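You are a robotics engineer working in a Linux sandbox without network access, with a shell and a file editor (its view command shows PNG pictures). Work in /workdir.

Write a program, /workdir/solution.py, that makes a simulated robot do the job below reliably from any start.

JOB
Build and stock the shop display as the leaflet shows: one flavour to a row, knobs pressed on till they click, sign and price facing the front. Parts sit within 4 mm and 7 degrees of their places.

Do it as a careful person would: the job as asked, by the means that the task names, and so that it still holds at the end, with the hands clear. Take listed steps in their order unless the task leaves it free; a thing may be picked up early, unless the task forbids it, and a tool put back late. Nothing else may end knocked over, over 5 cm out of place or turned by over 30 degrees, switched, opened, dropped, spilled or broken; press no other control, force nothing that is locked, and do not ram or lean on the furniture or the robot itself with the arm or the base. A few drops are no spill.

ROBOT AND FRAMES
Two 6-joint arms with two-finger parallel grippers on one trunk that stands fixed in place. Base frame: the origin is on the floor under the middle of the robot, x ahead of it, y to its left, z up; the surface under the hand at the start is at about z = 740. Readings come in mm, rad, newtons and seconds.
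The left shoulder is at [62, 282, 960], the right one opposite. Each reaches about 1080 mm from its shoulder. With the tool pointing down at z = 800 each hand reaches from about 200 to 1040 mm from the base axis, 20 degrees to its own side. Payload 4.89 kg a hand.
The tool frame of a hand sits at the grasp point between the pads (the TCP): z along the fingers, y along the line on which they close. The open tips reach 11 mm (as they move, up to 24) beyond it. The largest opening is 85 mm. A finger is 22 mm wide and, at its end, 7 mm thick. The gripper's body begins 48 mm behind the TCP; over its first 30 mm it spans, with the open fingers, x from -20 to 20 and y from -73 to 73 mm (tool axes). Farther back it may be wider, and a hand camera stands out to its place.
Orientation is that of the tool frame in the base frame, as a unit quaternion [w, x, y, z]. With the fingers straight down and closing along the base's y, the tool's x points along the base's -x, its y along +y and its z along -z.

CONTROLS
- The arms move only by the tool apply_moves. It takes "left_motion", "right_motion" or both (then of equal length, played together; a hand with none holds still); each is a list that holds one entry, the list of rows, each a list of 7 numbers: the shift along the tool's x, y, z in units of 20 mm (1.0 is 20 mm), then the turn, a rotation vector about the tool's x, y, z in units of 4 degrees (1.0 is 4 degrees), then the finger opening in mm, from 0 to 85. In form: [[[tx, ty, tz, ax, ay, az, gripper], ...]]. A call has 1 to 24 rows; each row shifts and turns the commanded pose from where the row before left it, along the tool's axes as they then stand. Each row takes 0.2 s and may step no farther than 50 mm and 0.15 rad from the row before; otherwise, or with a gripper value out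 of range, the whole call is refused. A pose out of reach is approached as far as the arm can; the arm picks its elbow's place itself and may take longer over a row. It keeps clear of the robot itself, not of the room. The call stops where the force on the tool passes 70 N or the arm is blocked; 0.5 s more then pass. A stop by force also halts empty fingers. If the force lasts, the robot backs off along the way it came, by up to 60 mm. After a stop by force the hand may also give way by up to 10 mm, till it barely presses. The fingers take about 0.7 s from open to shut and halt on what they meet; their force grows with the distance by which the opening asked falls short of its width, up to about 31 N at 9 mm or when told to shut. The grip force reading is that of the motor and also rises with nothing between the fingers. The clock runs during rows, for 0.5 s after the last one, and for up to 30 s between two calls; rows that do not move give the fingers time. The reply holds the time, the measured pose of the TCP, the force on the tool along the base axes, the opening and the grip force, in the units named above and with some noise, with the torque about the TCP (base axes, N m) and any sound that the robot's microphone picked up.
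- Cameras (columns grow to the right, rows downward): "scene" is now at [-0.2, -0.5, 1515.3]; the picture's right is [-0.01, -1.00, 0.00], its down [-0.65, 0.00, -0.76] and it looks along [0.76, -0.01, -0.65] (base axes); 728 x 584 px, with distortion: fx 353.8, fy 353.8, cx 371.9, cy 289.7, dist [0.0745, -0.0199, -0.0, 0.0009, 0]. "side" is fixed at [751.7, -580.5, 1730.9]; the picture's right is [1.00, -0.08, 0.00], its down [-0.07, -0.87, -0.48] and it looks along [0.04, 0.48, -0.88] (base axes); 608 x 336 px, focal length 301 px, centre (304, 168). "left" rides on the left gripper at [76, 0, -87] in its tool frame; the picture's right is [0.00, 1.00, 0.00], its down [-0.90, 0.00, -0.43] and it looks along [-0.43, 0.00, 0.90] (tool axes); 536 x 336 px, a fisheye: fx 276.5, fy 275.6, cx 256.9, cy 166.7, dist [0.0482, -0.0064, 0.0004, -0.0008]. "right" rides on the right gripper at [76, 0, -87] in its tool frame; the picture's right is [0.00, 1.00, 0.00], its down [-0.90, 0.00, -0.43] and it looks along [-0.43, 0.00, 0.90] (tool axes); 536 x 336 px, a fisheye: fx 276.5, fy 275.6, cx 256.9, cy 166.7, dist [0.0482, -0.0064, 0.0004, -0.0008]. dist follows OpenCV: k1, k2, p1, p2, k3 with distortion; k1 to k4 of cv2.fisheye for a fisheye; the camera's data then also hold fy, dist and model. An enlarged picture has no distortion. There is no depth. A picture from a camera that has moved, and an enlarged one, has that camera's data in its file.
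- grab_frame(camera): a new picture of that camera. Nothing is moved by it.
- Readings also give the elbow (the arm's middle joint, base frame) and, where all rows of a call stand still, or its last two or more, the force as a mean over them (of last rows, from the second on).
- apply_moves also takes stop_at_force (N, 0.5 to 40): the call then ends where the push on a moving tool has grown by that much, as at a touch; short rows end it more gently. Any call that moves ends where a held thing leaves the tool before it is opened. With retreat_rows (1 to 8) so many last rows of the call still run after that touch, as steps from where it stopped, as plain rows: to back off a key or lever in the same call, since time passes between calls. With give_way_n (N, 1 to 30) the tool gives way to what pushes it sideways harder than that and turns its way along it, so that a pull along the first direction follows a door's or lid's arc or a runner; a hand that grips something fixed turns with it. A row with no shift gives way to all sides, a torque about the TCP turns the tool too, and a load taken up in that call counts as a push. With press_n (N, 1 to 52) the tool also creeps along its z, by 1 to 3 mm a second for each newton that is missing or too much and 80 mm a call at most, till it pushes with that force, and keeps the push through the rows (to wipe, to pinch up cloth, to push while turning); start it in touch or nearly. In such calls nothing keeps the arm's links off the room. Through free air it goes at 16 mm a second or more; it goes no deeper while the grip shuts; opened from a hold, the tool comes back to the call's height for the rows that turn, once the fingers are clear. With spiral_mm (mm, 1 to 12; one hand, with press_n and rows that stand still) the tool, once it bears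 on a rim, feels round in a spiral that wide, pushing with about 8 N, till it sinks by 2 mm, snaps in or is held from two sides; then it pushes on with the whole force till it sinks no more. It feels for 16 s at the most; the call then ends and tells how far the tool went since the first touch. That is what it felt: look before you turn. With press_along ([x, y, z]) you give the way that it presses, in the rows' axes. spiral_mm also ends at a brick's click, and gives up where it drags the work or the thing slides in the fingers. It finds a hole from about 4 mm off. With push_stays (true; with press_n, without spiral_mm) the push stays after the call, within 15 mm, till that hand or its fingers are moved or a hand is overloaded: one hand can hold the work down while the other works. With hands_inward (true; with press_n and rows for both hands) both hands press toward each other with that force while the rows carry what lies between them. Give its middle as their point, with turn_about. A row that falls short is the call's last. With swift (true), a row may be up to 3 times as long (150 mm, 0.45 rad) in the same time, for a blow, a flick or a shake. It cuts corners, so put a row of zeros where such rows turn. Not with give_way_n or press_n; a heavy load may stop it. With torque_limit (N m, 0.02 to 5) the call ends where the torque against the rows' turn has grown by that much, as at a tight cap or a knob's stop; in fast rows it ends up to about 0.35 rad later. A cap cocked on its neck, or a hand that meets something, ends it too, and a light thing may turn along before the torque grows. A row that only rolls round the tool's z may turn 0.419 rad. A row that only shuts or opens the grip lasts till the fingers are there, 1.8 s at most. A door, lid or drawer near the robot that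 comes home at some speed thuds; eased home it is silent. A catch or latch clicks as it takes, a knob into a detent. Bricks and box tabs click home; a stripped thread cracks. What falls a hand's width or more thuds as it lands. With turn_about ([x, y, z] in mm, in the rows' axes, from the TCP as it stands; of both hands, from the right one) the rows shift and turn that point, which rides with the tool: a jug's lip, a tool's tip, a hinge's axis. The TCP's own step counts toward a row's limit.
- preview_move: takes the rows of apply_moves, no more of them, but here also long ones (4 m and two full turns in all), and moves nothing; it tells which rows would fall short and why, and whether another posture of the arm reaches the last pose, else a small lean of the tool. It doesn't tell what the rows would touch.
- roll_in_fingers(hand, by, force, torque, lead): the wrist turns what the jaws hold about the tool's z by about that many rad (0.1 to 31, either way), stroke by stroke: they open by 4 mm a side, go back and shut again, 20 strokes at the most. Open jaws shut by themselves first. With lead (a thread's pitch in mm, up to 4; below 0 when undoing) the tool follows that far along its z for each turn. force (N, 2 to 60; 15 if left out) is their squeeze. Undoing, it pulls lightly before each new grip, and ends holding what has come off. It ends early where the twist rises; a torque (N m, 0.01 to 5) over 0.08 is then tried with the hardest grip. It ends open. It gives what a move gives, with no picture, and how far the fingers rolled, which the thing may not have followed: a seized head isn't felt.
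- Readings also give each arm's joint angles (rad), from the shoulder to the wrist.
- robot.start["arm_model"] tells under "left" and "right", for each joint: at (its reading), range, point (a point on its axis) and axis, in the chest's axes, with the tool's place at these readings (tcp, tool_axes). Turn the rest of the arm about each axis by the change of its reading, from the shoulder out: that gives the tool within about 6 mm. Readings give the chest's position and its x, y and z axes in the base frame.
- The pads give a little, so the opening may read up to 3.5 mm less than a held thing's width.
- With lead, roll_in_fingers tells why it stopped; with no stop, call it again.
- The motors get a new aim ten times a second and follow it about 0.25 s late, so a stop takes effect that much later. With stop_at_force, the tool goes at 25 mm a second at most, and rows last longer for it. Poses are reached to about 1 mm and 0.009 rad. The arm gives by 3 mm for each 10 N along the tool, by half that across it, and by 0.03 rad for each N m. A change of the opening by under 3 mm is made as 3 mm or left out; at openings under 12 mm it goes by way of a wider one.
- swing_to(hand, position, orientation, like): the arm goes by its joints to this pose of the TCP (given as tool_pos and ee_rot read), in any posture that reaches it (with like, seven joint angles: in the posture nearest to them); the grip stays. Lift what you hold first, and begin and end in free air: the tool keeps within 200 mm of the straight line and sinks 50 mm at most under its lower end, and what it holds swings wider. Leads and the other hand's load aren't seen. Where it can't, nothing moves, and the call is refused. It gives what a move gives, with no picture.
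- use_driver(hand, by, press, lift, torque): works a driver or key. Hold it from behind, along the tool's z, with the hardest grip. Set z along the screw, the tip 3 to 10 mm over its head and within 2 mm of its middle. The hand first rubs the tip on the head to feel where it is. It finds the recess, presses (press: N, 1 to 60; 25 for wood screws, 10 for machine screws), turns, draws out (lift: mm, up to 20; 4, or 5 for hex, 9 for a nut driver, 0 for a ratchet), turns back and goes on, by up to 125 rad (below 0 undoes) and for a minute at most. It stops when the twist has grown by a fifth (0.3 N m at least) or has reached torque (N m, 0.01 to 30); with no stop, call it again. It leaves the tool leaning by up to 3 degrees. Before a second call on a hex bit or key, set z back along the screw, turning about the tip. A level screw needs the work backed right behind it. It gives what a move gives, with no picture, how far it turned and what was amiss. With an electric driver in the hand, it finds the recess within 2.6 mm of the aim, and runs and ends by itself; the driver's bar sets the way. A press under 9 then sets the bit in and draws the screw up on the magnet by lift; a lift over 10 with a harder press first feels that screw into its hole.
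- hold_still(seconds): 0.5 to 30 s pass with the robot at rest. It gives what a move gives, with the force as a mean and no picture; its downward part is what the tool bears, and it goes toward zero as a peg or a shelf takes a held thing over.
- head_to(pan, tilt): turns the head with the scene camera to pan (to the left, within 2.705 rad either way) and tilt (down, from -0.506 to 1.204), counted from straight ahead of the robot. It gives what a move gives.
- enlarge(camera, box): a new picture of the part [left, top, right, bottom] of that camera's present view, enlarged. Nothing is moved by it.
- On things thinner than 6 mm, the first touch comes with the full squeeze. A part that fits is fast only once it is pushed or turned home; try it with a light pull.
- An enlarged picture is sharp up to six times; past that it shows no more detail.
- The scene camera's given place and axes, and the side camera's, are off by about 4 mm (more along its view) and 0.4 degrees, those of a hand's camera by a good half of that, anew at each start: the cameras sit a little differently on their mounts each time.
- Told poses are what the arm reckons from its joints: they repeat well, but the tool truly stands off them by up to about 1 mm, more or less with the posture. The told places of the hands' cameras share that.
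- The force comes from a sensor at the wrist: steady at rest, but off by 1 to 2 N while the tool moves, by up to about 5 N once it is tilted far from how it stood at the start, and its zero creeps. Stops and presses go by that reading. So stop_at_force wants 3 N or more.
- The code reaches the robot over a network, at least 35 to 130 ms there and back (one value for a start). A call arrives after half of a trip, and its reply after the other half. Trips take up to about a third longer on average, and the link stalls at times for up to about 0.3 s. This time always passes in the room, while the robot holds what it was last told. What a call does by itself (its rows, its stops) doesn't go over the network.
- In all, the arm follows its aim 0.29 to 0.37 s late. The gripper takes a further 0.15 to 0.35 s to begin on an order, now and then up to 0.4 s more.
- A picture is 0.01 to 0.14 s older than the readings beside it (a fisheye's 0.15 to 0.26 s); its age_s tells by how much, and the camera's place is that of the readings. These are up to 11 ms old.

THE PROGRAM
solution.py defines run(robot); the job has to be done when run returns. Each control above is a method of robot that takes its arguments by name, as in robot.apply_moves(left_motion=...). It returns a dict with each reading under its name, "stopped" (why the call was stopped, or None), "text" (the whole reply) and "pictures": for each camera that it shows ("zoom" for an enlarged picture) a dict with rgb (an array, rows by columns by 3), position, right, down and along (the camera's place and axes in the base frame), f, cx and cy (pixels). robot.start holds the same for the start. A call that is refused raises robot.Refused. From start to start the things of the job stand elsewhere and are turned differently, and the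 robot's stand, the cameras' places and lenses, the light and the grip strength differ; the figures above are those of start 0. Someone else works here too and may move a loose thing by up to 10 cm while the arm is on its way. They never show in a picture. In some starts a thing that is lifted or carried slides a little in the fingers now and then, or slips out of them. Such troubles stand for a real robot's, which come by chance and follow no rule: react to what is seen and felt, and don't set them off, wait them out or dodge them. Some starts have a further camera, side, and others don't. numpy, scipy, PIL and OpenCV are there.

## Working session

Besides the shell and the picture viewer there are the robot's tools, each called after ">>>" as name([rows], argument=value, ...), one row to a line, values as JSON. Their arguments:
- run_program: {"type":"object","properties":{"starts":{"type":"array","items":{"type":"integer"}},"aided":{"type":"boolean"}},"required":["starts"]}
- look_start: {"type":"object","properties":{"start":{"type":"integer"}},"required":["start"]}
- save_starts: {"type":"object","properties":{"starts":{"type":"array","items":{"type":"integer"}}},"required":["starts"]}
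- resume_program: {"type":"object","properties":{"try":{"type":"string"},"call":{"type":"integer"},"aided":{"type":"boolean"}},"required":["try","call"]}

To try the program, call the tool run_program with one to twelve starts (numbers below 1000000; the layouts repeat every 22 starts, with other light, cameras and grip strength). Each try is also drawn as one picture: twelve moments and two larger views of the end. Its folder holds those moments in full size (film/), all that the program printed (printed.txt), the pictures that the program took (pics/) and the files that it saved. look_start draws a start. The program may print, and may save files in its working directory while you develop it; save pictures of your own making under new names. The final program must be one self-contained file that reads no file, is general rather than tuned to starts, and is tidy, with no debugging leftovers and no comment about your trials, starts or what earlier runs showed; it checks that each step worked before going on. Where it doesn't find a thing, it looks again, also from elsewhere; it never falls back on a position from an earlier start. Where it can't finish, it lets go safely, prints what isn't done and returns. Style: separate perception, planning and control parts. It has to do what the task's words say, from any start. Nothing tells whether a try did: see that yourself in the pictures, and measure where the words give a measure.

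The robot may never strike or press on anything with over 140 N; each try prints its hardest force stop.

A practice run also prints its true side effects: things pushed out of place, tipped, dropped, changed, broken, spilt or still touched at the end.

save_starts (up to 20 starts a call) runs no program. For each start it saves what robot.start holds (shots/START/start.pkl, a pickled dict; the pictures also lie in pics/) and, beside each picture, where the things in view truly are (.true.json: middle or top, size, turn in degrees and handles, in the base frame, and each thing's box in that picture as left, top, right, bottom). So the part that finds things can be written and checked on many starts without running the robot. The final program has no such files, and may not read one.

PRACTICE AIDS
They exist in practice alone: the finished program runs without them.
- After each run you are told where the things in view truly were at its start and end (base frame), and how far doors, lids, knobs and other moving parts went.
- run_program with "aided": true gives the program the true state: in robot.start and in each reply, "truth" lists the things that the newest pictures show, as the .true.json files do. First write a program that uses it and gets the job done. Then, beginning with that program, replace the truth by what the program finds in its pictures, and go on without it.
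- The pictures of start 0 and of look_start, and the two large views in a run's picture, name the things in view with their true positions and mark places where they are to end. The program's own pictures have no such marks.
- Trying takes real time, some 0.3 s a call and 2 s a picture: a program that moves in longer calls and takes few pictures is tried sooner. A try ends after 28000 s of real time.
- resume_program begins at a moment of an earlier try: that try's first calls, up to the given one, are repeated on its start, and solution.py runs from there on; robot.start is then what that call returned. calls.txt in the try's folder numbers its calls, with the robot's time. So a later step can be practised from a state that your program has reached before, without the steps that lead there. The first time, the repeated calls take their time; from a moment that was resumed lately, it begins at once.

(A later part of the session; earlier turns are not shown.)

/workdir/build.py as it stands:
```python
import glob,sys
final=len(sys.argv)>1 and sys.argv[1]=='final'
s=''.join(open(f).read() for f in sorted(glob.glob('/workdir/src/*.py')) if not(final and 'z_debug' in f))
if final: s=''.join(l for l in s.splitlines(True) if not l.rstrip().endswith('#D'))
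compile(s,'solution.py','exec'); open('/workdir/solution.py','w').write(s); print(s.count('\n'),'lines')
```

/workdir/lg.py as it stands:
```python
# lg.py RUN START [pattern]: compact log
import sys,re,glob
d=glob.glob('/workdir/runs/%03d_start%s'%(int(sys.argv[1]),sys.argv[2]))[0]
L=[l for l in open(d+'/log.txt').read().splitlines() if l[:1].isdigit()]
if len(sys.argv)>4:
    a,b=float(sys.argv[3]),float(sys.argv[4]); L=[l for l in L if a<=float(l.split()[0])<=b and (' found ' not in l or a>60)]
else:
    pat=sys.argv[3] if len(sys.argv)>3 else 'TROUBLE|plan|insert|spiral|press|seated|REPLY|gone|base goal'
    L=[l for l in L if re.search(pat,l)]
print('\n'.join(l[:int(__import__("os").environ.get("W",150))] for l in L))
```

>>> run_program(starts=[1,4,8,9])

```text
start 1: the program ran to its end; ended at 1771 s after 561 calls; force stops 0; side effects: none; picture: runs/033_start1/film.png
truly, at the start (base frame, mm): display base middle [825.0, -140.0, 756.0], turned -91.0 degrees; short post middle [1036.0, -349.0, 764.0], turned 151.0 degrees; short post middle [766.0, -686.0, 764.0], turned 56.0 degrees; display shelf middle [660.0, -562.0, 746.0], turned -87.0 degrees; tall post middle [840.0, -367.0, 781.0], turned 38.0 degrees; tall post middle [834.0, -427.0, 781.0], turned -142.0 degrees; display shelf middle [760.0, -461.0, 746.0], turned -87.0 degrees; header sign middle [956.0, -445.0, 797.0], turned -79.0 degrees; price block middle [628.0, 192.0, 756.0], turned 91.0 degrees; spiral cracker tub middle [956.0, 346.0, 766.0], turned 104.0 degrees; spiral cracker tub middle [714.0, 245.0, 766.0], turned -111.0 degrees; spiral cracker tub middle [900.0, 210.0, 766.0], turned 159.0 degrees; macaroni tub middle [995.0, -3.0, 766.0], turned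 92.0 degrees; macaroni tub middle [737.0, 63.0, 766.0], turned -27.0 degrees; macaroni tub middle [657.0, -104.0, 766.0], turned -53.0 degrees; cheese stick tub middle [994.0, 257.0, 766.0], turned 72.0 degrees
truly, at the end (base frame, mm): display base middle [765.0, -113.0, 756.0], turned -91.0 degrees; short post middle [782.0, 4.0, 784.0], turned -149.0 degrees; short post middle [778.0, -232.0, 784.0], turned 95.0 degrees; display shelf middle [780.0, -114.0, 792.0], turned 89.0 degrees; tall post middle [847.0, 4.0, 801.0], turned 97.0 degrees; tall post middle [844.0, -233.0, 801.0], turned -130.0 degrees; display shelf middle [791.0, -273.0, 769.0], turned 0.0 degrees; header sign middle [956.0, -445.0, 797.0], turned -79.0 degrees; price block middle [628.0, 192.0, 756.0], turned 91.0 degrees; spiral cracker tub middle [956.0, 346.0, 766.0], turned 104.0 degrees; spiral cracker tub middle [714.0, 245.0, 766.0], turned -111.0 degrees; spiral cracker tub middle [900.0, 210.0, 766.0], turned 159.0 degrees; macaroni tub middle [995.0, -3.0, 766.0], turned 92.0 degrees; macaroni tub middle [737.0, 63.0, 766.0], turned -27.0 degrees; macaroni tub middle [867.0, -514.0, 766.0], turned -94.0 degrees; cheese stick tub middle [994.0, 257.0, 766.0], turned 72.0 degrees
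fitted 5 missing ['shelf'] last: no shelf is to be found

start 4: the program ran to its end; ended at 603 s after 313 calls; force stops 0; side effects: none; picture: runs/033_start4/film.png
truly, at the start (base frame, mm): display base middle [851.0, -55.0, 756.0], turned -90.0 degrees; short post middle [642.0, -58.0, 764.0], turned 66.0 degrees; short post middle [1048.0, -385.0, 764.0], turned -154.0 degrees; display shelf middle [665.0, -363.0, 746.0], turned -94.0 degrees; tall post middle [919.0, -260.0, 781.0], turned -59.0 degrees; tall post middle [870.0, -382.0, 781.0], turned 120.0 degrees; display shelf middle [787.0, -350.0, 746.0], turned -90.0 degrees; header sign middle [967.0, -376.0, 797.0], turned -89.0 degrees; price block middle [621.0, 114.0, 756.0], turned -116.0 degrees; spiral cracker tub middle [876.0, 310.0, 766.0], turned 169.0 degrees; spiral cracker tub middle [720.0, 307.0, 766.0], turned -5.0 degrees; spiral cracker tub middle [802.0, 168.0, 766.0], turned -114.0 degrees; macaroni tub middle [693.0, 91.0, 766.0], turned 176.0 degrees; macaroni tub middle [973.0, 345.0, 766.0], turned -43.0 degrees; macaroni tub middle [718.0, 202.0, 766.0], turned -117.0 degrees; cheese stick tub middle [919.0, 227.0, 766.0], turned 134.0 degrees
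truly, at the end (base frame, mm): display base middle [780.0, -56.0, 756.0], turned -90.0 degrees; short post middle [795.0, 62.0, 784.0], turned 86.0 degrees; short post middle [796.0, -174.0, 784.0], turned -145.0 degrees; display shelf middle [796.0, -55.0, 792.0], turned 90.0 degrees; tall post middle [862.0, 62.0, 801.0], turned -40.0 degrees; tall post middle [861.0, -174.0, 801.0], turned 140.0 degrees; display shelf middle [862.0, -56.0, 826.0], turned 90.0 degrees; header sign middle [851.0, -540.0, 797.0], turned 0.0 degrees; price block middle [621.0, 114.0, 756.0], turned -116.0 degrees; spiral cracker tub middle [876.0, 310.0, 766.0], turned 169.0 degrees; spiral cracker tub middle [720.0, 307.0, 766.0], turned -5.0 degrees; spiral cracker tub middle [802.0, 168.0, 766.0], turned -114.0 degrees; macaroni tub middle [741.0, 412.0, 766.0], turned -154.0 degrees; macaroni tub middle [973.0, 345.0, 766.0], turned -43.0 degrees; macaroni tub middle [718.0, 202.0, 766.0], turned -117.0 degrees; cheese stick tub middle [919.0, 227.0, 766.0], turned 134.0 degrees
fitted 7 missing [] last: the shelf slipped in the fingers

start 8: the program ran to its end; ended at 675 s after 335 calls; force stops 0; side effects: none; picture: runs/033_start8/film.png
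truly, at the start (base frame, mm): display base middle [881.0, -46.0, 756.0], turned -91.0 degrees; short post middle [673.0, 18.0, 764.0], turned 33.0 degrees; short post middle [837.0, -250.0, 764.0], turned -155.0 degrees; display shelf middle [670.0, -348.0, 746.0], turned -93.0 degrees; tall post middle [891.0, -501.0, 781.0], turned -13.0 degrees; tall post middle [917.0, -311.0, 781.0], turned 89.0 degrees; display shelf middle [767.0, -366.0, 746.0], turned -94.0 degrees; header sign middle [1029.0, -359.0, 797.0], turned -122.0 degrees; price block middle [717.0, 89.0, 756.0], turned -90.0 degrees; spiral cracker tub middle [1034.0, 332.0, 766.0], turned 10.0 degrees; spiral cracker tub middle [637.0, 319.0, 766.0], turned 97.0 degrees; spiral cracker tub middle [814.0, 216.0, 766.0], turned -97.0 degrees; macaroni tub middle [938.0, 244.0, 766.0], turned -174.0 degrees; macaroni tub middle [822.0, 465.0, 766.0], turned 42.0 degrees; macaroni tub middle [690.0, 199.0, 766.0], turned -134.0 degrees; cheese stick tub middle [902.0, 159.0, 766.0], turned -147.0 degrees
truly, at the end (base frame, mm): display base middle [764.0, -61.0, 756.0], turned -91.0 degrees; short post middle [781.0, 57.0, 784.0], turned 48.0 degrees; short post middle [777.0, -179.0, 784.0], turned -168.0 degrees; display shelf middle [778.0, -61.0, 792.0], turned 89.0 degrees; tall post middle [843.0, -180.0, 801.0], turned 7.0 degrees; tall post middle [846.0, 56.0, 801.0], turned 118.0 degrees; display shelf middle [845.0, -62.0, 826.0], turned -91.0 degrees; header sign middle [1029.0, -359.0, 797.0], turned -122.0 degrees; price block middle [770.0, 370.0, 756.0], turned -1.0 degrees; spiral cracker tub middle [1034.0, 332.0, 766.0], turned 10.0 degrees; spiral cracker tub middle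 [637.0, 319.0, 766.0], turned 97.0 degrees; spiral cracker tub middle [814.0, 216.0, 766.0], turned -97.0 degrees; macaroni tub middle [938.0, 244.0, 766.0], turned -174.0 degrees; macaroni tub middle [822.0, 465.0, 766.0], turned 42.0 degrees; macaroni tub middle [690.0, 199.0, 766.0], turned -134.0 degrees; cheese stick tub middle [902.0, 159.0, 766.0], turned -147.0 degrees
fitted 7 missing [] last: the shelf slipped in the fingers

start 9: the program ran to its end; ended at 630 s after 312 calls; force stops 0; side effects: none; picture: runs/033_start9/film.png
truly, at the start (base frame, mm): display base middle [846.0, -97.0, 756.0], turned -86.0 degrees; short post middle [1000.0, -545.0, 764.0], turned -119.0 degrees; short post middle [858.0, -378.0, 764.0], turned 107.0 degrees; display shelf middle [672.0, -454.0, 746.0], turned -81.0 degrees; tall post middle [1043.0, -416.0, 781.0], turned -128.0 degrees; tall post middle [853.0, -298.0, 781.0], turned -77.0 degrees; display shelf middle [773.0, -416.0, 746.0], turned -93.0 degrees; header sign middle [929.0, -449.0, 797.0], turned -92.0 degrees; price block middle [663.0, -90.0, 756.0], turned -14.0 degrees; spiral cracker tub middle [1005.0, 164.0, 766.0], turned -178.0 degrees; spiral cracker tub middle [885.0, 208.0, 766.0], turned -139.0 degrees; spiral cracker tub middle [807.0, 121.0, 766.0], turned 20.0 degrees; macaroni tub middle [664.0, 378.0, 766.0], turned 100.0 degrees; macaroni tub middle [681.0, 198.0, 766.0], turned -79.0 degrees; macaroni tub middle [623.0, 102.0, 766.0], turned -113.0 degrees; cheese stick tub middle [797.0, 274.0, 766.0], turned 130.0 degrees
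truly, at the end (base frame, mm): display base middle [758.0, -85.0, 756.0], turned -86.0 degrees; short post middle [781.0, -202.0, 784.0], turned -104.0 degrees; short post middle [766.0, 34.0, 784.0], turned 141.0 degrees; display shelf middle [773.0, -84.0, 792.0], turned 94.0 degrees; tall post middle [847.0, -197.0, 801.0], turned -29.0 degrees; tall post middle [831.0, 38.0, 801.0], turned -53.0 degrees; display shelf middle [839.0, -80.0, 826.0], turned -86.0 degrees; header sign middle [951.0, -269.0, 797.0], turned -86.0 degrees; price block middle [824.0, -604.0, 756.0], turned 5.0 degrees; spiral cracker tub middle [1005.0, 164.0, 766.0], turned -178.0 degrees; spiral cracker tub middle [885.0, 208.0, 766.0], turned -139.0 degrees; spiral cracker tub middle [807.0, 121.0, 766.0], turned 20.0 degrees; macaroni tub middle [664.0, 378.0, 766.0], turned 100.0 degrees; macaroni tub middle [681.0, 198.0, 766.0], turned -79.0 degrees; macaroni tub middle [623.0, 102.0, 766.0], turned -113.0 degrees; cheese stick tub middle [797.0, 274.0, 766.0], turned 130.0 degrees
fitted 7 missing [] last: the shelf slipped in the fingers
```

```bash
cd /workdir && python3 lg.py 33 1 "INJECT|TROUBLE|plan|identified" | head -70
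```

```text
68 identified price block up 1.00 [629.4 191.5 756.0]
158 plan left tall post True tall post right 1.25 [19.3 0.0 8.0]
189 plan right tall post True tall post right 1.10 [-0.8 -0.0 -0.0]
220 plan left short post True short post right 5.97 [19.2 0.0 23.9]
259 plan right short post True short post right 2.16 [9.2 0.0 0.0]
297 plan middle shelf True shelf right 1.61 [89.2 -0.0 -0.0]
311 INJECTED shelf [764.3, -403.9, 904.6]
316 TROUBLE the shelf slipped in the fingers 
336 identified shelf up 1.00 [762.7 -426.9 746.0]
364 plan middle shelf True shelf right 1.53 [89.1 0.0 -0.0]
383 INJECTED shelf [773.3, -228.9, 904.9]
390 TROUBLE the shelf slipped in the fingers 
412 identified None [789.9 -279.6 754.0]
438 identified None [780.4 -114.1 792.1]
466 identified None [894.9 -275.2 754.0]
495 identified None [1134.7 -270.2 754.0]
539 identified None [758.3 -276.8 754.0]
610 identified None [727.3 -286.0 754.0]
644 identified None [1058.9 -257.9 774.0]
680 identified None [1212.2 127.9 754.0]
680 plan middle shelf True shelf right 1.54 [89.1 0.0 -0.0]
746 TROUBLE no shelf is to be found 
765 identified None [788.0 -279.7 754.0]
790 identified None [741.1 -132.1 790.0]
815 identified None [846.0 -114.2 826.1]
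843 identified None [894.7 -275.2 754.0]
874 identified None [1133.7 -270.0 754.0]
917 identified None [759.4 -277.3 754.0]
987 identified None [720.5 -287.8 754.0]
1019 identified None [1059.3 -256.6 770.0]
1055 identified None [1211.7 127.9 754.0]
1055 TROUBLE no shelf is to be found 
1087 identified None [788.0 -279.8 754.0]
1114 identified None [740.9 -127.7 790.0]
1142 identified None [846.0 -114.2 826.1]
1173 identified None [893.3 -275.0 754.0]
1207 identified None [1134.1 -269.9 754.0]
1254 identified None [759.5 -277.4 754.0]
1328 identified None [722.9 -287.7 754.0]
1363 identified None [1059.8 -258.0 774.0]
1403 identified None [1213.2 128.0 754.0]
1403 TROUBLE no shelf is to be found 
1437 identified None [787.8 -279.7 754.0]
1464 identified None [741.2 -132.2 790.0]
1491 identified None [846.0 -114.2 826.1]
1522 identified None [894.7 -275.0 754.0]
1554 identified None [1138.5 -269.0 754.0]
1598 identified None [758.5 -277.3 754.0]
1670 identified None [720.5 -288.0 754.0]
1696 identified None [667.5 -126.6 770.0]
1731 identified None [1059.2 -257.3 774.0]
1770 identified None [1213.0 128.1 754.0]
1770 TROUBLE no shelf is to be found 
```

View /workdir/runs/033_start1/film.png

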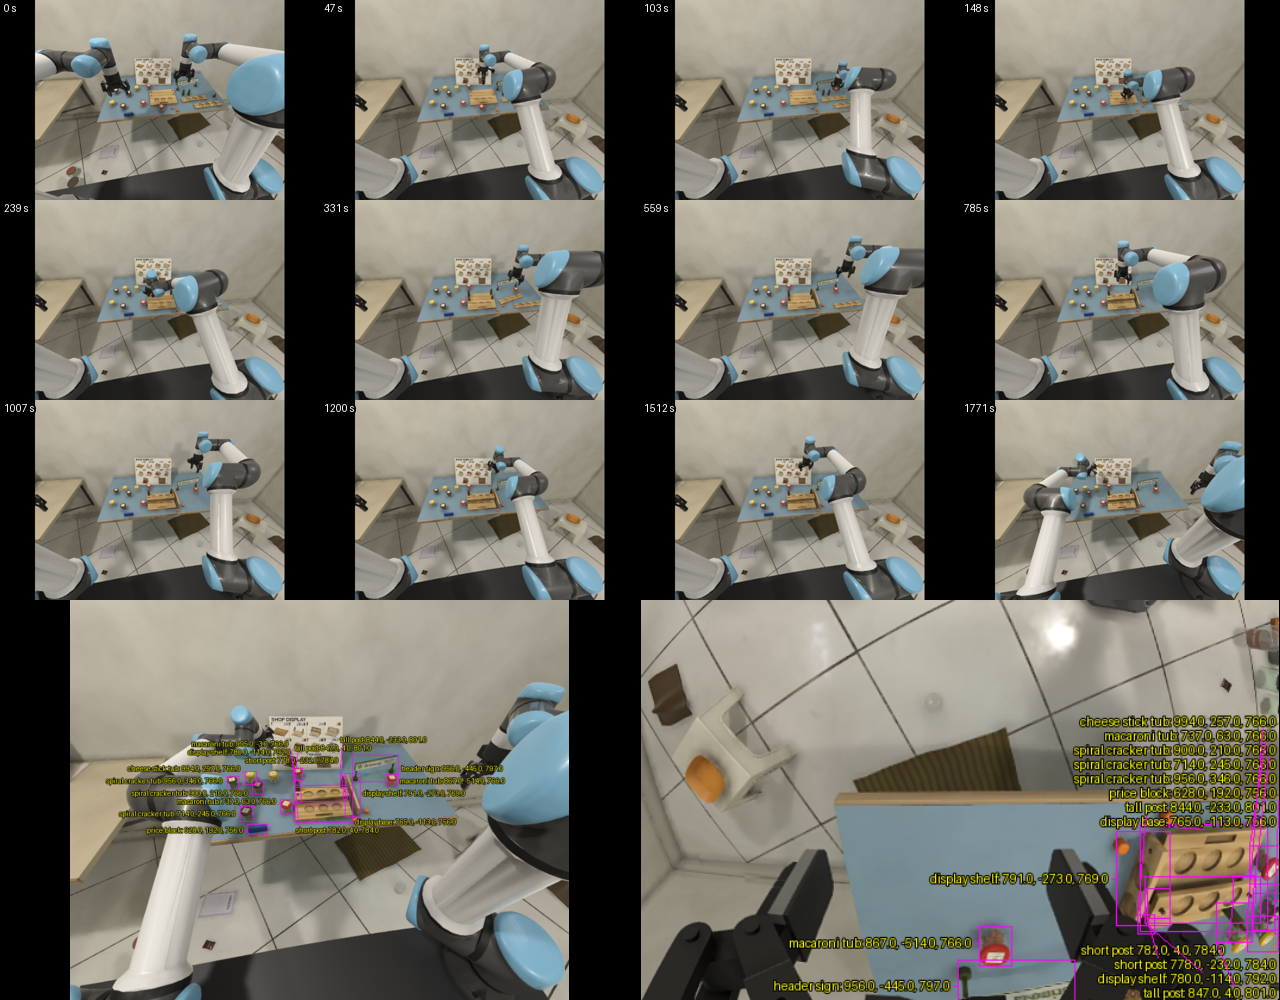

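```bash
cd /workdir && python3 build.py && for r in 023 024 025 027 028 029 031; do cat runs/${r}_start*/log.txt; done | grep -E "TROUBLE" | sed -E 's/^[0-9]+ //' | sort | uniq -c | sort -rn | head -50; ls -d runs/0{23,24,25,27,28,29,31}_start* | wc -l
```

```text
2852 lines
    152 TROUBLE no free way for the right arm 
     33 TROUBLE no free way for the left arm 
     30 TROUBLE the base is not to be seen 
     14 TROUBLE no way to get at the red tub 
      9 TROUBLE the price block slipped in the fingers 
      9 TROUBLE no way to get at the short post
      8 TROUBLE the short post slipped in the fingers 
      7 TROUBLE the shelf slipped in the fingers 
      6 TROUBLE the price block has moved 
      6 TROUBLE the knob has moved 
      6 TROUBLE no way to get at the tall post 
      5 TROUBLE the yellow tub has moved 
      5 TROUBLE the header sign has moved
      5 TROUBLE no header sign is to be found 
      5 TROUBLE no hand gets near enough to look 
      4 TROUBLE the tall post slipped in the fingers 
      4 TROUBLE the header sign slipped in the fingers 
      4 TROUBLE the brown tub is not where it was 
      4 TROUBLE the base is not where it was 
      4 TROUBLE no shelf is to be found 
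      4 TROUBLE no price block is to be found 
      3 TROUBLE the brown tub slipped in the fingers 
      3 TROUBLE no knob is to be found 
      2 TROUBLE the yellow tub slipped in the fingers 
      2 TROUBLE the short post slipped in the fingers
      2 TROUBLE the shelf is not where it was 
      2 TROUBLE the shelf is not seen in the fingers 
      2 TROUBLE the red tub slipped in the fingers 
      2 TROUBLE the red tub has moved 
      2 TROUBLE the knob slipped in the fingers 
      2 TROUBLE the knob is not where it was 
      2 TROUBLE the header sign is not where it was 
      2 TROUBLE the brown tub has moved 
      2 TROUBLE the base has moved 
      1 TROUBLE the yellow tub is not where it was 
      1 TROUBLE the top shelf is not seen in its place 
      1 TROUBLE the tall post slipped in the fingers
      1 TROUBLE the short post is not where it was 
      1 TROUBLE the right arm stopped: stopped in row 1 (right hand): the held thing left the tool; the commanded pose is now the measured one 
      1 TROUBLE the red tub is not where it was 
      1 TROUBLE the red tub is not seen from close by 
      1 TROUBLE the price block is not where it was 
      1 TROUBLE the price block is not seen in the fingers 
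      1 TROUBLE the knob slipped in the fingers
      1 TROUBLE the knob has moved
      1 TROUBLE the header sign is not seen in the fingers 
      1 TROUBLE the fingers missed the red tub
      1 TROUBLE the fingers missed the header sign 
      1 TROUBLE no way to get at the short post 
      1 TROUBLE no red tub is to be found 
82
```

>>> run_program(starts=[282,283,284,285,286,287,288,289,290,291,292,293])

```text
start 282: the program ran to its end; ended at 1247 s after 649 calls; force stops 0; side effects: none; picture: runs/034_start282/film.png
truly, at the start (base frame, mm): display base middle [870.0, -118.0, 756.0], turned -90.0 degrees; short post middle [1006.0, -389.0, 764.0], turned 140.0 degrees; short post middle [887.0, -414.0, 764.0], turned -29.0 degrees; display shelf middle [667.0, -448.0, 746.0], turned -83.0 degrees; tall post middle [720.0, -187.0, 781.0], turned -15.0 degrees; tall post middle [854.0, -297.0, 781.0], turned 1.0 degrees; display shelf middle [761.0, -450.0, 746.0], turned -89.0 degrees; header sign middle [950.0, -405.0, 797.0], turned -90.0 degrees; price block middle [756.0, 80.0, 756.0], turned -23.0 degrees; spiral cracker tub middle [1035.0, 193.0, 766.0], turned -178.0 degrees; spiral cracker tub middle [698.0, 390.0, 766.0], turned 16.0 degrees; spiral cracker tub middle [703.0, 188.0, 766.0], turned 168.0 degrees; macaroni tub middle [912.0, 356.0, 766.0], turned 45.0 degrees; macaroni tub middle [839.0, 192.0, 766.0], turned -25.0 degrees; macaroni tub middle [781.0, 278.0, 766.0], turned 13.0 degrees; cheese stick tub middle [948.0, 82.0, 766.0], turned -98.0 degrees
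truly, at the end (base frame, mm): display base middle [743.0, -106.0, 756.0], turned -90.0 degrees; short post middle [758.0, -224.0, 784.0], turned 158.0 degrees; short post middle [760.0, 11.0, 784.0], turned 31.0 degrees; display shelf middle [825.0, -107.0, 826.0], turned 90.0 degrees; tall post middle [823.0, -225.0, 801.0], turned -15.0 degrees; tall post middle [825.0, 11.0, 801.0], turned 31.0 degrees; display shelf middle [758.0, -107.0, 792.0], turned 89.0 degrees; header sign middle [824.0, -106.0, 889.0], turned -91.0 degrees; price block middle [646.0, -105.0, 768.0], turned -90.0 degrees; spiral cracker tub middle [692.0, -105.0, 778.0], turned 162.0 degrees; spiral cracker tub middle [692.0, -38.0, 778.0], turned 37.0 degrees; spiral cracker tub middle [691.0, -174.0, 778.0], turned 167.0 degrees; macaroni tub middle [759.0, -38.0, 816.0], turned 14.0 degrees; macaroni tub middle [757.0, -174.0, 816.0], turned -36.0 degrees; macaroni tub middle [759.0, -107.0, 816.0], turned 38.0 degrees; cheese stick tub middle [824.0, -174.0, 850.0], turned -128.0 degrees
The display is built and stocked.

start 283: the program ran to its end; ended at 1093 s after 558 calls; force stops 0; side effects: none; picture: runs/034_start283/film.png
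truly, at the start (base frame, mm): display base middle [842.0, -148.0, 756.0], turned -84.0 degrees; short post middle [1021.0, -493.0, 764.0], turned -157.0 degrees; short post middle [891.0, -588.0, 764.0], turned 92.0 degrees; display shelf middle [675.0, -471.0, 746.0], turned -101.0 degrees; tall post middle [894.0, -389.0, 781.0], turned -14.0 degrees; tall post middle [1083.0, -510.0, 781.0], turned -103.0 degrees; display shelf middle [792.0, -572.0, 746.0], turned 91.0 degrees; header sign middle [952.0, -443.0, 797.0], turned -90.0 degrees; price block middle [810.0, 200.0, 756.0], turned 63.0 degrees; spiral cracker tub middle [895.0, 163.0, 766.0], turned 127.0 degrees; spiral cracker tub middle [750.0, 90.0, 766.0], turned -71.0 degrees; spiral cracker tub middle [657.0, -87.0, 766.0], turned 114.0 degrees; macaroni tub middle [718.0, 312.0, 766.0], turned -64.0 degrees; macaroni tub middle [700.0, 225.0, 766.0], turned 6.0 degrees; macaroni tub middle [863.0, 375.0, 766.0], turned 163.0 degrees; cheese stick tub middle [983.0, 89.0, 766.0], turned 120.0 degrees
truly, at the end (base frame, mm): display base middle [751.0, -90.0, 756.0], turned -85.0 degrees; short post middle [777.0, -206.0, 784.0], turned -163.0 degrees; short post middle [755.0, 30.0, 784.0], turned 165.0 degrees; display shelf middle [766.0, -88.0, 792.0], turned 96.0 degrees; tall post middle [821.0, 35.0, 801.0], turned 21.0 degrees; tall post middle [842.0, -200.0, 801.0], turned 12.0 degrees; display shelf middle [832.0, -83.0, 826.0], turned -85.0 degrees; header sign middle [831.0, -82.0, 889.0], turned -85.0 degrees; price block middle [654.0, -98.0, 768.0], turned -84.0 degrees; spiral cracker tub middle [693.0, -26.0, 778.0], turned 110.0 degrees; spiral cracker tub middle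 [699.0, -95.0, 778.0], turned -127.0 degrees; spiral cracker tub middle [706.0, -162.0, 778.0], turned 161.0 degrees; macaroni tub middle [766.0, -88.0, 816.0], turned -29.0 degrees; macaroni tub middle [772.0, -156.0, 816.0], turned -40.0 degrees; macaroni tub middle [759.0, -21.0, 816.0], turned 118.0 degrees; cheese stick tub middle [838.0, -149.0, 850.0], turned 105.0 degrees
The display is built and stocked.

start 284: the program ran to its end; ended at 1017 s after 537 calls; force stops 0; side effects: none; picture: runs/034_start284/film.png
truly, at the start (base frame, mm): display base middle [848.0, -76.0, 756.0], turned -97.0 degrees; short post middle [856.0, -275.0, 764.0], turned 58.0 degrees; short post middle [992.0, -389.0, 764.0], turned 53.0 degrees; display shelf middle [659.0, -436.0, 746.0], turned -101.0 degrees; tall post middle [1049.0, -366.0, 781.0], turned 82.0 degrees; tall post middle [770.0, -283.0, 781.0], turned 81.0 degrees; display shelf middle [836.0, -484.0, 746.0], turned 83.0 degrees; header sign middle [926.0, -444.0, 797.0], turned -93.0 degrees; price block middle [654.0, -19.0, 756.0], turned 63.0 degrees; spiral cracker tub middle [853.0, 118.0, 766.0], turned -14.0 degrees; spiral cracker tub middle [738.0, 119.0, 766.0], turned 98.0 degrees; spiral cracker tub middle [794.0, 229.0, 766.0], turned 106.0 degrees; macaroni tub middle [660.0, 394.0, 766.0], turned -55.0 degrees; macaroni tub middle [715.0, 296.0, 766.0], turned -72.0 degrees; macaroni tub middle [774.0, 417.0, 766.0], turned -118.0 degrees; cheese stick tub middle [989.0, 252.0, 766.0], turned 46.0 degrees
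truly, at the end (base frame, mm): display base middle [761.0, -75.0, 756.0], turned -96.0 degrees; short post middle [788.0, 42.0, 784.0], turned 92.0 degrees; short post middle [763.0, -193.0, 784.0], turned 69.0 degrees; display shelf middle [775.0, -75.0, 792.0], turned 84.0 degrees; tall post middle [829.0, -200.0, 801.0], turned 125.0 degrees; tall post middle [854.0, 34.0, 801.0], turned 104.0 degrees; display shelf middle [842.0, -83.0, 826.0], turned -96.0 degrees; header sign middle [842.0, -83.0, 889.0], turned -96.0 degrees; price block middle [665.0, -64.0, 768.0], turned -96.0 degrees; spiral cracker tub middle [710.0, -69.0, 778.0], turned 50.0 degrees; spiral cracker tub middle [703.0, -136.0, 778.0], turned 71.0 degrees; spiral cracker tub middle [717.0, -2.0, 778.0], turned 69.0 degrees; macaroni tub middle [775.0, -75.0, 816.0], turned -111.0 degrees; macaroni tub middle [768.0, -143.0, 816.0], turned -89.0 degrees; macaroni tub middle [782.0, -7.0, 816.0], turned -174.0 degrees; cheese stick tub middle [850.0, -15.0, 850.0], turned -20.0 degrees
The display is built and stocked.

start 285: the program ran to its end; ended at 1004 s after 534 calls; force stops 0; side effects: none; picture: runs/034_start285/film.png
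truly, at the start (base frame, mm): display base middle [863.0, -3.0, 756.0], turned -94.0 degrees; short post middle [859.0, -388.0, 764.0], turned 19.0 degrees; short post middle [976.0, -463.0, 764.0], turned -35.0 degrees; display shelf middle [674.0, -320.0, 746.0], turned -97.0 degrees; tall post middle [1068.0, -292.0, 781.0], turned 156.0 degrees; tall post middle [886.0, -214.0, 781.0], turned 100.0 degrees; display shelf middle [781.0, -322.0, 746.0], turned -89.0 degrees; header sign middle [949.0, -298.0, 797.0], turned -99.0 degrees; price block middle [677.0, 57.0, 756.0], turned -4.0 degrees; spiral cracker tub middle [846.0, 187.0, 766.0], turned 101.0 degrees; spiral cracker tub middle [907.0, 346.0, 766.0], turned 127.0 degrees; spiral cracker tub middle [761.0, 192.0, 766.0], turned -164.0 degrees; macaroni tub middle [1045.0, 387.0, 766.0], turned -40.0 degrees; macaroni tub middle [731.0, 503.0, 766.0], turned 100.0 degrees; macaroni tub middle [693.0, 386.0, 766.0], turned 1.0 degrees; cheese stick tub middle [812.0, 274.0, 766.0], turned -19.0 degrees
truly, at the end (base frame, mm): display base middle [746.0, -29.0, 756.0], turned -93.0 degrees; short post middle [766.0, 88.0, 784.0], turned 58.0 degrees; short post middle [755.0, -148.0, 784.0], turned -18.0 degrees; display shelf middle [828.0, -33.0, 826.0], turned -93.0 degrees; tall post middle [821.0, -151.0, 801.0], turned 113.0 degrees; tall post middle [832.0, 85.0, 801.0], turned 128.0 degrees; display shelf middle [760.0, -30.0, 792.0], turned 87.0 degrees; header sign middle [827.0, -33.0, 889.0], turned -93.0 degrees; price block middle [648.0, -24.0, 768.0], turned -93.0 degrees; spiral cracker tub middle [695.0, -27.0, 778.0], turned 138.0 degrees; spiral cracker tub middle [698.0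, 41.0, 778.0], turned 94.0 degrees; spiral cracker tub middle [691.0, -94.0, 778.0], turned -167.0 degrees; macaroni tub middle [760.0, -30.0, 816.0], turned -73.0 degrees; macaroni tub middle [763.0, 38.0, 816.0], turned 118.0 degrees; macaroni tub middle [757.0, -99.0, 816.0], turned -22.0 degrees; cheese stick tub middle [828.0, -32.0, 850.0], turned -72.0 degrees
The display is built and stocked.

start 286: the program ran to its end; ended at 1011 s after 535 calls; force stops 0; side effects: none; picture: runs/034_start286/film.png
truly, at the start (base frame, mm): display base middle [860.0, -65.0, 756.0], turned -93.0 degrees; short post middle [609.0, -262.0, 764.0], turned -99.0 degrees; short post middle [1018.0, -171.0, 764.0], turned -148.0 degrees; display shelf middle [680.0, -355.0, 746.0], turned -89.0 degrees; tall post middle [869.0, -440.0, 781.0], turned 147.0 degrees; tall post middle [891.0, -366.0, 781.0], turned -108.0 degrees; display shelf middle [776.0, -361.0, 746.0], turned -86.0 degrees; header sign middle [947.0, -375.0, 797.0], turned -92.0 degrees; price block middle [669.0, -16.0, 756.0], turned 70.0 degrees; spiral cracker tub middle [888.0, 437.0, 766.0], turned 31.0 degrees; spiral cracker tub middle [613.0, 275.0, 766.0], turned 61.0 degrees; spiral cracker tub middle [831.0, 184.0, 766.0], turned 97.0 degrees; macaroni tub middle [792.0, 319.0, 766.0], turned -37.0 degrees; macaroni tub middle [713.0, 450.0, 766.0], turned 62.0 degrees; macaroni tub middle [970.0, 218.0, 766.0], turned -119.0 degrees; cheese stick tub middle [959.0, 129.0, 766.0], turned 70.0 degrees
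truly, at the end (base frame, mm): display base middle [762.0, -65.0, 756.0], turned -93.0 degrees; short post middle [772.0, -183.0, 784.0], turned -88.0 degrees; short post middle [783.0, 52.0, 784.0], turned -131.0 degrees; display shelf middle [844.0, -69.0, 826.0], turned 87.0 degrees; tall post middle [838.0, -186.0, 801.0], turned 165.0 degrees; tall post middle [848.0, 49.0, 801.0], turned -71.0 degrees; display shelf middle [777.0, -66.0, 792.0], turned 87.0 degrees; header sign middle [842.0, -68.0, 889.0], turned -93.0 degrees; price block middle [665.0, -60.0, 768.0], turned -92.0 degrees; spiral cracker tub middle [714.0, 6.0, 778.0], turned -10.0 degrees; spiral cracker tub middle [711.0, -62.0, 778.0], turned 50.0 degrees; spiral cracker tub middle [708.0, -131.0, 778.0], turned 94.0 degrees; macaroni tub middle [776.0, -65.0, 816.0], turned -70.0 degrees; macaroni tub middle [780.0, 2.0, 816.0], turned 4.0 degrees; macaroni tub middle [773.0, -133.0, 816.0], turned -140.0 degrees; cheese stick tub middle [840.0, -136.0, 850.0], turned 49.0 degrees
The display is built and stocked.

start 287: the program ran to its end; ended at 1087 s after 560 calls; force stops 0; side effects: none; picture: runs/034_start287/film.png
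truly, at the start (base frame, mm): display base middle [825.0, -140.0, 756.0], turned -91.0 degrees; short post middle [1036.0, -349.0, 764.0], turned 151.0 degrees; short post middle [766.0, -686.0, 764.0], turned 56.0 degrees; display shelf middle [660.0, -562.0, 746.0], turned -87.0 degrees; tall post middle [840.0, -367.0, 781.0], turned 38.0 degrees; tall post middle [834.0, -427.0, 781.0], turned -142.0 degrees; display shelf middle [760.0, -461.0, 746.0], turned -87.0 degrees; header sign middle [956.0, -445.0, 797.0], turned -79.0 degrees; price block middle [628.0, 192.0, 756.0], turned 91.0 degrees; spiral cracker tub middle [956.0, 346.0, 766.0], turned 104.0 degrees; spiral cracker tub middle [714.0, 245.0, 766.0], turned -111.0 degrees; spiral cracker tub middle [900.0, 210.0, 766.0], turned 159.0 degrees; macaroni tub middle [995.0, -3.0, 766.0], turned 92.0 degrees; macaroni tub middle [737.0, 63.0, 766.0], turned -27.0 degrees; macaroni tub middle [657.0, -104.0, 766.0], turned -53.0 degrees; cheese stick tub middle [994.0, 257.0, 766.0], turned 72.0 degrees
truly, at the end (base frame, mm): display base middle [768.0, -109.0, 756.0], turned -91.0 degrees; short post middle [785.0, 9.0, 784.0], turned -145.0 degrees; short post middle [781.0, -227.0, 784.0], turned 82.0 degrees; display shelf middle [849.0, -110.0, 826.0], turned 89.0 degrees; tall post middle [850.0, 8.0, 801.0], turned 93.0 degrees; tall post middle [847.0, -228.0, 801.0], turned -135.0 degrees; display shelf middle [782.0, -109.0, 792.0], turned 89.0 degrees; header sign middle [849.0, -110.0, 889.0], turned -90.0 degrees; price block middle [670.0, -108.0, 768.0], turned -91.0 degrees; spiral cracker tub middle [718.0, -41.0, 778.0], turned 133.0 degrees; spiral cracker tub middle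 [715.0, -176.0, 778.0], turned -124.0 degrees; spiral cracker tub middle [716.0, -108.0, 778.0], turned 139.0 degrees; macaroni tub middle [781.0, -109.0, 816.0], turned 82.0 degrees; macaroni tub middle [781.0, -176.0, 816.0], turned -27.0 degrees; macaroni tub middle [784.0, -40.0, 816.0], turned -50.0 degrees; cheese stick tub middle [849.0, -109.0, 850.0], turned 11.0 degrees
The display is built and stocked.

start 288: the program ran to its end; ended at 1248 s after 637 calls; force stops 0; side effects: none; picture: runs/034_start288/film.png
truly, at the start (base frame, mm): display base middle [840.0, -150.0, 756.0], turned -90.0 degrees; short post middle [832.0, -339.0, 764.0], turned -147.0 degrees; short post middle [1085.0, -369.0, 764.0], turned -118.0 degrees; display shelf middle [679.0, -480.0, 746.0], turned -91.0 degrees; tall post middle [882.0, -396.0, 781.0], turned -79.0 degrees; tall post middle [600.0, -411.0, 781.0], turned 80.0 degrees; display shelf middle [817.0, -586.0, 746.0], turned -113.0 degrees; header sign middle [950.0, -461.0, 797.0], turned -84.0 degrees; price block middle [678.0, -134.0, 756.0], turned -85.0 degrees; spiral cracker tub middle [933.0, 58.0, 766.0], turned -47.0 degrees; spiral cracker tub middle [940.0, 150.0, 766.0], turned -56.0 degrees; spiral cracker tub middle [668.0, -34.0, 766.0], turned 158.0 degrees; macaroni tub middle [794.0, 239.0, 766.0], turned 89.0 degrees; macaroni tub middle [701.0, 357.0, 766.0], turned 77.0 degrees; macaroni tub middle [901.0, 284.0, 766.0], turned 45.0 degrees; cheese stick tub middle [672.0, 78.0, 766.0], turned 164.0 degrees
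truly, at the end (base frame, mm): display base middle [729.0, -135.0, 756.0], turned -91.0 degrees; short post middle [745.0, -18.0, 784.0], turned -93.0 degrees; short post middle [743.0, -253.0, 784.0], turned -169.0 degrees; display shelf middle [743.0, -136.0, 792.0], turned 89.0 degrees; tall post middle [811.0, -19.0, 801.0], turned -56.0 degrees; tall post middle [808.0, -254.0, 801.0], turned 105.0 degrees; display shelf middle [810.0, -136.0, 826.0], turned -91.0 degrees; header sign middle [809.0, -136.0, 889.0], turned -91.0 degrees; price block middle [632.0, -134.0, 768.0], turned -90.0 degrees; spiral cracker tub middle [677.0, -135.0, 778.0], turned -7.0 degrees; spiral cracker tub middle [677.0, -67.0, 778.0], turned -16.0 degrees; spiral cracker tub middle [676.0, -203.0, 778.0], turned 144.0 degrees; macaroni tub middle [741.0, -204.0, 816.0], turned 69.0 degrees; macaroni tub middle [744.0, -68.0, 816.0], turned 35.0 degrees; macaroni tub middle [742.0, -137.0, 816.0], turned 74.0 degrees; cheese stick tub middle [809.0, -137.0, 850.0], turned -176.0 degrees
The display is built and stocked.

start 289: the program ran to its end; ended at 1123 s after 587 calls; force stops 0; side effects: none; picture: runs/034_start289/film.png
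truly, at the start (base frame, mm): display base middle [865.0, -125.0, 756.0], turned 1.0 degrees; short post middle [913.0, -344.0, 764.0], turned -27.0 degrees; short post middle [815.0, -667.0, 764.0], turned -49.0 degrees; display shelf middle [670.0, -530.0, 746.0], turned -97.0 degrees; tall post middle [852.0, -392.0, 781.0], turned 100.0 degrees; tall post middle [914.0, -535.0, 781.0], turned 58.0 degrees; display shelf middle [775.0, -455.0, 746.0], turned -91.0 degrees; header sign middle [985.0, -492.0, 797.0], turned -95.0 degrees; price block middle [663.0, -81.0, 756.0], turned -160.0 degrees; spiral cracker tub middle [735.0, 155.0, 766.0], turned 15.0 degrees; spiral cracker tub middle [920.0, 171.0, 766.0], turned -92.0 degrees; spiral cracker tub middle [746.0, 266.0, 766.0], turned 102.0 degrees; macaroni tub middle [975.0, 353.0, 766.0], turned -16.0 degrees; macaroni tub middle [1020.0, 230.0, 766.0], turned 24.0 degrees; macaroni tub middle [755.0, 52.0, 766.0], turned -39.0 degrees; cheese stick tub middle [930.0, 59.0, 766.0], turned -59.0 degrees
truly, at the end (base frame, mm): display base middle [742.0, -125.0, 756.0], turned -81.0 degrees; short post middle [738.0, -6.0, 784.0], turned -8.0 degrees; short post middle [776.0, -238.0, 784.0], turned -18.0 degrees; display shelf middle [823.0, -112.0, 826.0], turned 99.0 degrees; tall post middle [803.0, 5.0, 801.0], turned 128.0 degrees; tall post middle [841.0, -228.0, 801.0], turned 68.0 degrees; display shelf middle [757.0, -122.0, 792.0], turned 100.0 degrees; header sign middle [822.0, -112.0, 889.0], turned -81.0 degrees; price block middle [647.0, -141.0, 768.0], turned -81.0 degrees; spiral cracker tub middle [703.0, -200.0, 778.0], turned -5.0 degrees; spiral cracker tub middle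 [691.0, -132.0, 778.0], turned -102.0 degrees; spiral cracker tub middle [680.0, -66.0, 778.0], turned 81.0 degrees; macaroni tub middle [745.0, -56.0, 816.0], turned 18.0 degrees; macaroni tub middle [756.0, -122.0, 816.0], turned -6.0 degrees; macaroni tub middle [767.0, -189.0, 816.0], turned -69.0 degrees; cheese stick tub middle [833.0, -178.0, 850.0], turned -89.0 degrees
The display is built and stocked.

start 290: the program ran to its end; ended at 1146 s after 611 calls; force stops 0; side effects: none; picture: runs/034_start290/film.png
truly, at the start (base frame, mm): display base middle [851.0, -55.0, 756.0], turned -90.0 degrees; short post middle [642.0, -58.0, 764.0], turned 66.0 degrees; short post middle [1048.0, -385.0, 764.0], turned -154.0 degrees; display shelf middle [665.0, -363.0, 746.0], turned -94.0 degrees; tall post middle [919.0, -260.0, 781.0], turned -59.0 degrees; tall post middle [870.0, -382.0, 781.0], turned 120.0 degrees; display shelf middle [787.0, -350.0, 746.0], turned -90.0 degrees; header sign middle [967.0, -376.0, 797.0], turned -89.0 degrees; price block middle [621.0, 114.0, 756.0], turned -116.0 degrees; spiral cracker tub middle [876.0, 310.0, 766.0], turned 169.0 degrees; spiral cracker tub middle [720.0, 307.0, 766.0], turned -5.0 degrees; spiral cracker tub middle [802.0, 168.0, 766.0], turned -114.0 degrees; macaroni tub middle [693.0, 91.0, 766.0], turned 176.0 degrees; macaroni tub middle [973.0, 345.0, 766.0], turned -43.0 degrees; macaroni tub middle [718.0, 202.0, 766.0], turned -117.0 degrees; cheese stick tub middle [919.0, 227.0, 766.0], turned 134.0 degrees
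truly, at the end (base frame, mm): display base middle [782.0, -59.0, 756.0], turned -90.0 degrees; short post middle [797.0, 59.0, 784.0], turned 86.0 degrees; short post middle [797.0, -177.0, 784.0], turned -145.0 degrees; display shelf middle [863.0, -59.0, 826.0], turned 90.0 degrees; tall post middle [862.0, 59.0, 801.0], turned -26.0 degrees; tall post middle [863.0, -177.0, 801.0], turned 140.0 degrees; display shelf middle [797.0, -60.0, 792.0], turned 90.0 degrees; header sign middle [862.0, -58.0, 889.0], turned -90.0 degrees; price block middle [685.0, -58.0, 768.0], turned -90.0 degrees; spiral cracker tub middle [731.0, 10.0, 778.0], turned 131.0 degrees; spiral cracker tub middle [730.0, -59.0, 778.0], turned 25.0 degrees; spiral cracker tub middle [730.0, -127.0, 778.0], turned -109.0 degrees; macaroni tub middle [796.0, -59.0, 816.0], turned 165.0 degrees; macaroni tub middle [797.0, 8.0, 816.0], turned -14.0 degrees; macaroni tub middle [796.0, -127.0, 816.0], turned -127.0 degrees; cheese stick tub middle [862.0, -126.0, 850.0], turned 104.0 degrees
The display is built and stocked.

start 291: the program ran to its end; ended at 1048 s after 550 calls; force stops 0; side effects: none; picture: runs/034_start291/film.png
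truly, at the start (base frame, mm): display base middle [877.0, -136.0, 756.0], turned -94.0 degrees; short post middle [626.0, -331.0, 764.0], turned -163.0 degrees; short post middle [870.0, -377.0, 764.0], turned -157.0 degrees; display shelf middle [686.0, -489.0, 746.0], turned -90.0 degrees; tall post middle [870.0, -452.0, 781.0], turned -164.0 degrees; tall post middle [784.0, -696.0, 781.0], turned 10.0 degrees; display shelf middle [771.0, -461.0, 746.0], turned -91.0 degrees; header sign middle [1037.0, -457.0, 797.0], turned -85.0 degrees; price block middle [659.0, -158.0, 756.0], turned -168.0 degrees; spiral cracker tub middle [973.0, 116.0, 766.0], turned 38.0 degrees; spiral cracker tub middle [657.0, 366.0, 766.0], turned -127.0 degrees; spiral cracker tub middle [819.0, 65.0, 766.0], turned -127.0 degrees; macaroni tub middle [855.0, 217.0, 766.0], turned 75.0 degrees; macaroni tub middle [683.0, 132.0, 766.0], turned -58.0 degrees; macaroni tub middle [664.0, 257.0, 766.0], turned 134.0 degrees; cheese stick tub middle [708.0, 19.0, 766.0], turned -88.0 degrees
truly, at the end (base frame, mm): display base middle [739.0, -108.0, 756.0], turned -94.0 degrees; short post middle [764.0, 9.0, 784.0], turned -138.0 degrees; short post middle [745.0, -227.0, 784.0], turned -142.0 degrees; display shelf middle [820.0, -114.0, 826.0], turned 86.0 degrees; tall post middle [829.0, 3.0, 801.0], turned -99.0 degrees; tall post middle [811.0, -232.0, 801.0], turned 46.0 degrees; display shelf middle [755.0, -109.0, 792.0], turned 86.0 degrees; header sign middle [820.0, -114.0, 889.0], turned -94.0 degrees; price block middle [643.0, -100.0, 768.0], turned -94.0 degrees; spiral cracker tub middle [687.0, -105.0, 778.0], turned 87.0 degrees; spiral cracker tub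 middle [693.0, -36.0, 778.0], turned -170.0 degrees; spiral cracker tub middle [682.0, -171.0, 778.0], turned -61.0 degrees; macaroni tub middle [755.0, -109.0, 816.0], turned 103.0 degrees; macaroni tub middle [750.0, -176.0, 816.0], turned -63.0 degrees; macaroni tub middle [761.0, -40.0, 816.0], turned 99.0 degrees; cheese stick tub middle [820.0, -115.0, 850.0], turned -56.0 degrees
The display is built and stocked.

start 292: the program ran to its end; ended at 1050 s after 552 calls; force stops 0; side effects: none; picture: runs/034_start292/film.png
truly, at the start (base frame, mm): display base middle [870.0, -9.0, 756.0], turned -85.0 degrees; short post middle [1075.0, -279.0, 764.0], turned 17.0 degrees; short post middle [669.0, -270.0, 764.0], turned 137.0 degrees; display shelf middle [731.0, -327.0, 746.0], turned -90.0 degrees; tall post middle [930.0, -471.0, 781.0], turned -114.0 degrees; tall post middle [961.0, -327.0, 781.0], turned 178.0 degrees; display shelf middle [847.0, -313.0, 746.0], turned -95.0 degrees; header sign middle [1006.0, -356.0, 797.0], turned -89.0 degrees; price block middle [689.0, 135.0, 756.0], turned 72.0 degrees; spiral cracker tub middle [808.0, 206.0, 766.0], turned -164.0 degrees; spiral cracker tub middle [714.0, 440.0, 766.0], turned -55.0 degrees; spiral cracker tub middle [1066.0, 352.0, 766.0], turned 81.0 degrees; macaroni tub middle [966.0, 362.0, 766.0], turned -30.0 degrees; macaroni tub middle [869.0, 406.0, 766.0], turned 57.0 degrees; macaroni tub middle [719.0, 269.0, 766.0], turned 129.0 degrees; cheese stick tub middle [929.0, 229.0, 766.0], turned 170.0 degrees
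truly, at the end (base frame, mm): display base middle [779.0, -23.0, 756.0], turned -89.0 degrees; short post middle [796.0, -140.0, 784.0], turned 18.0 degrees; short post middle [792.0, 95.0, 784.0], turned 169.0 degrees; display shelf middle [860.0, -22.0, 826.0], turned 91.0 degrees; tall post middle [861.0, -140.0, 801.0], turned -94.0 degrees; tall post middle [858.0, 96.0, 801.0], turned -151.0 degrees; display shelf middle [794.0, -23.0, 792.0], turned -89.0 degrees; header sign middle [859.0, -22.0, 889.0], turned -89.0 degrees; price block middle [682.0, -24.0, 768.0], turned -88.0 degrees; spiral cracker tub middle [728.0, -92.0, 778.0], turned -164.0 degrees; spiral cracker tub middle [727.0, -24.0, 778.0], turned -34.0 degrees; spiral cracker tub middle [726.0, 45.0, 778.0], turned 51.0 degrees; macaroni tub middle [794.0, -24.0, 816.0], turned 1.0 degrees; macaroni tub middle [794.0, 45.0, 816.0], turned 17.0 degrees; macaroni tub middle [794.0, -91.0, 816.0], turned 118.0 degrees; cheese stick tub middle [860.0, -90.0, 850.0], turned 141.0 degrees
The display is built and stocked.

start 293: the program ran to its end; ended at 1139 s after 603 calls; force stops 0; side effects: none; picture: runs/034_start293/film.png
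truly, at the start (base frame, mm): display base middle [840.0, -150.0, 756.0], turned -90.0 degrees; short post middle [886.0, -572.0, 764.0], turned -87.0 degrees; short post middle [804.0, -374.0, 764.0], turned 63.0 degrees; display shelf middle [658.0, -495.0, 746.0], turned -85.0 degrees; tall post middle [1021.0, -359.0, 781.0], turned -50.0 degrees; tall post middle [1107.0, -414.0, 781.0], turned -19.0 degrees; display shelf middle [807.0, -565.0, 746.0], turned -92.0 degrees; header sign middle [948.0, -485.0, 797.0], turned -94.0 degrees; price block middle [671.0, -125.0, 756.0], turned 120.0 degrees; spiral cracker tub middle [855.0, 139.0, 766.0], turned -40.0 degrees; spiral cracker tub middle [674.0, -20.0, 766.0], turned -78.0 degrees; spiral cracker tub middle [944.0, 68.0, 766.0], turned -82.0 degrees; macaroni tub middle [894.0, 261.0, 766.0], turned -100.0 degrees; macaroni tub middle [660.0, 125.0, 766.0], turned 25.0 degrees; macaroni tub middle [734.0, 348.0, 766.0], turned 128.0 degrees; cheese stick tub middle [1052.0, 225.0, 766.0], turned 96.0 degrees
truly, at the end (base frame, mm): display base middle [762.0, -62.0, 756.0], turned -90.0 degrees; short post middle [776.0, -180.0, 784.0], turned 130.0 degrees; short post middle [777.0, 56.0, 784.0], turned 96.0 degrees; display shelf middle [776.0, -62.0, 792.0], turned 90.0 degrees; tall post middle [843.0, 56.0, 801.0], turned 19.0 degrees; tall post middle [841.0, -180.0, 801.0], turned 90.0 degrees; display shelf middle [843.0, -61.0, 826.0], turned 90.0 degrees; header sign middle [842.0, -62.0, 889.0], turned -90.0 degrees; price block middle [664.0, -61.0, 768.0], turned -91.0 degrees; spiral cracker tub middle [710.0, -62.0, 778.0], turned 39.0 degrees; spiral cracker tub middle [709.0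, -130.0, 778.0], turned -87.0 degrees; spiral cracker tub middle [710.0, 7.0, 778.0], turned -32.0 degrees; macaroni tub middle [776.0, -62.0, 816.0], turned -129.0 degrees; macaroni tub middle [775.0, -130.0, 816.0], turned 24.0 degrees; macaroni tub middle [776.0, 6.0, 816.0], turned 87.0 degrees; cheese stick tub middle [842.0, -60.0, 850.0], turned 46.0 degrees
The display is built and stocked.
```

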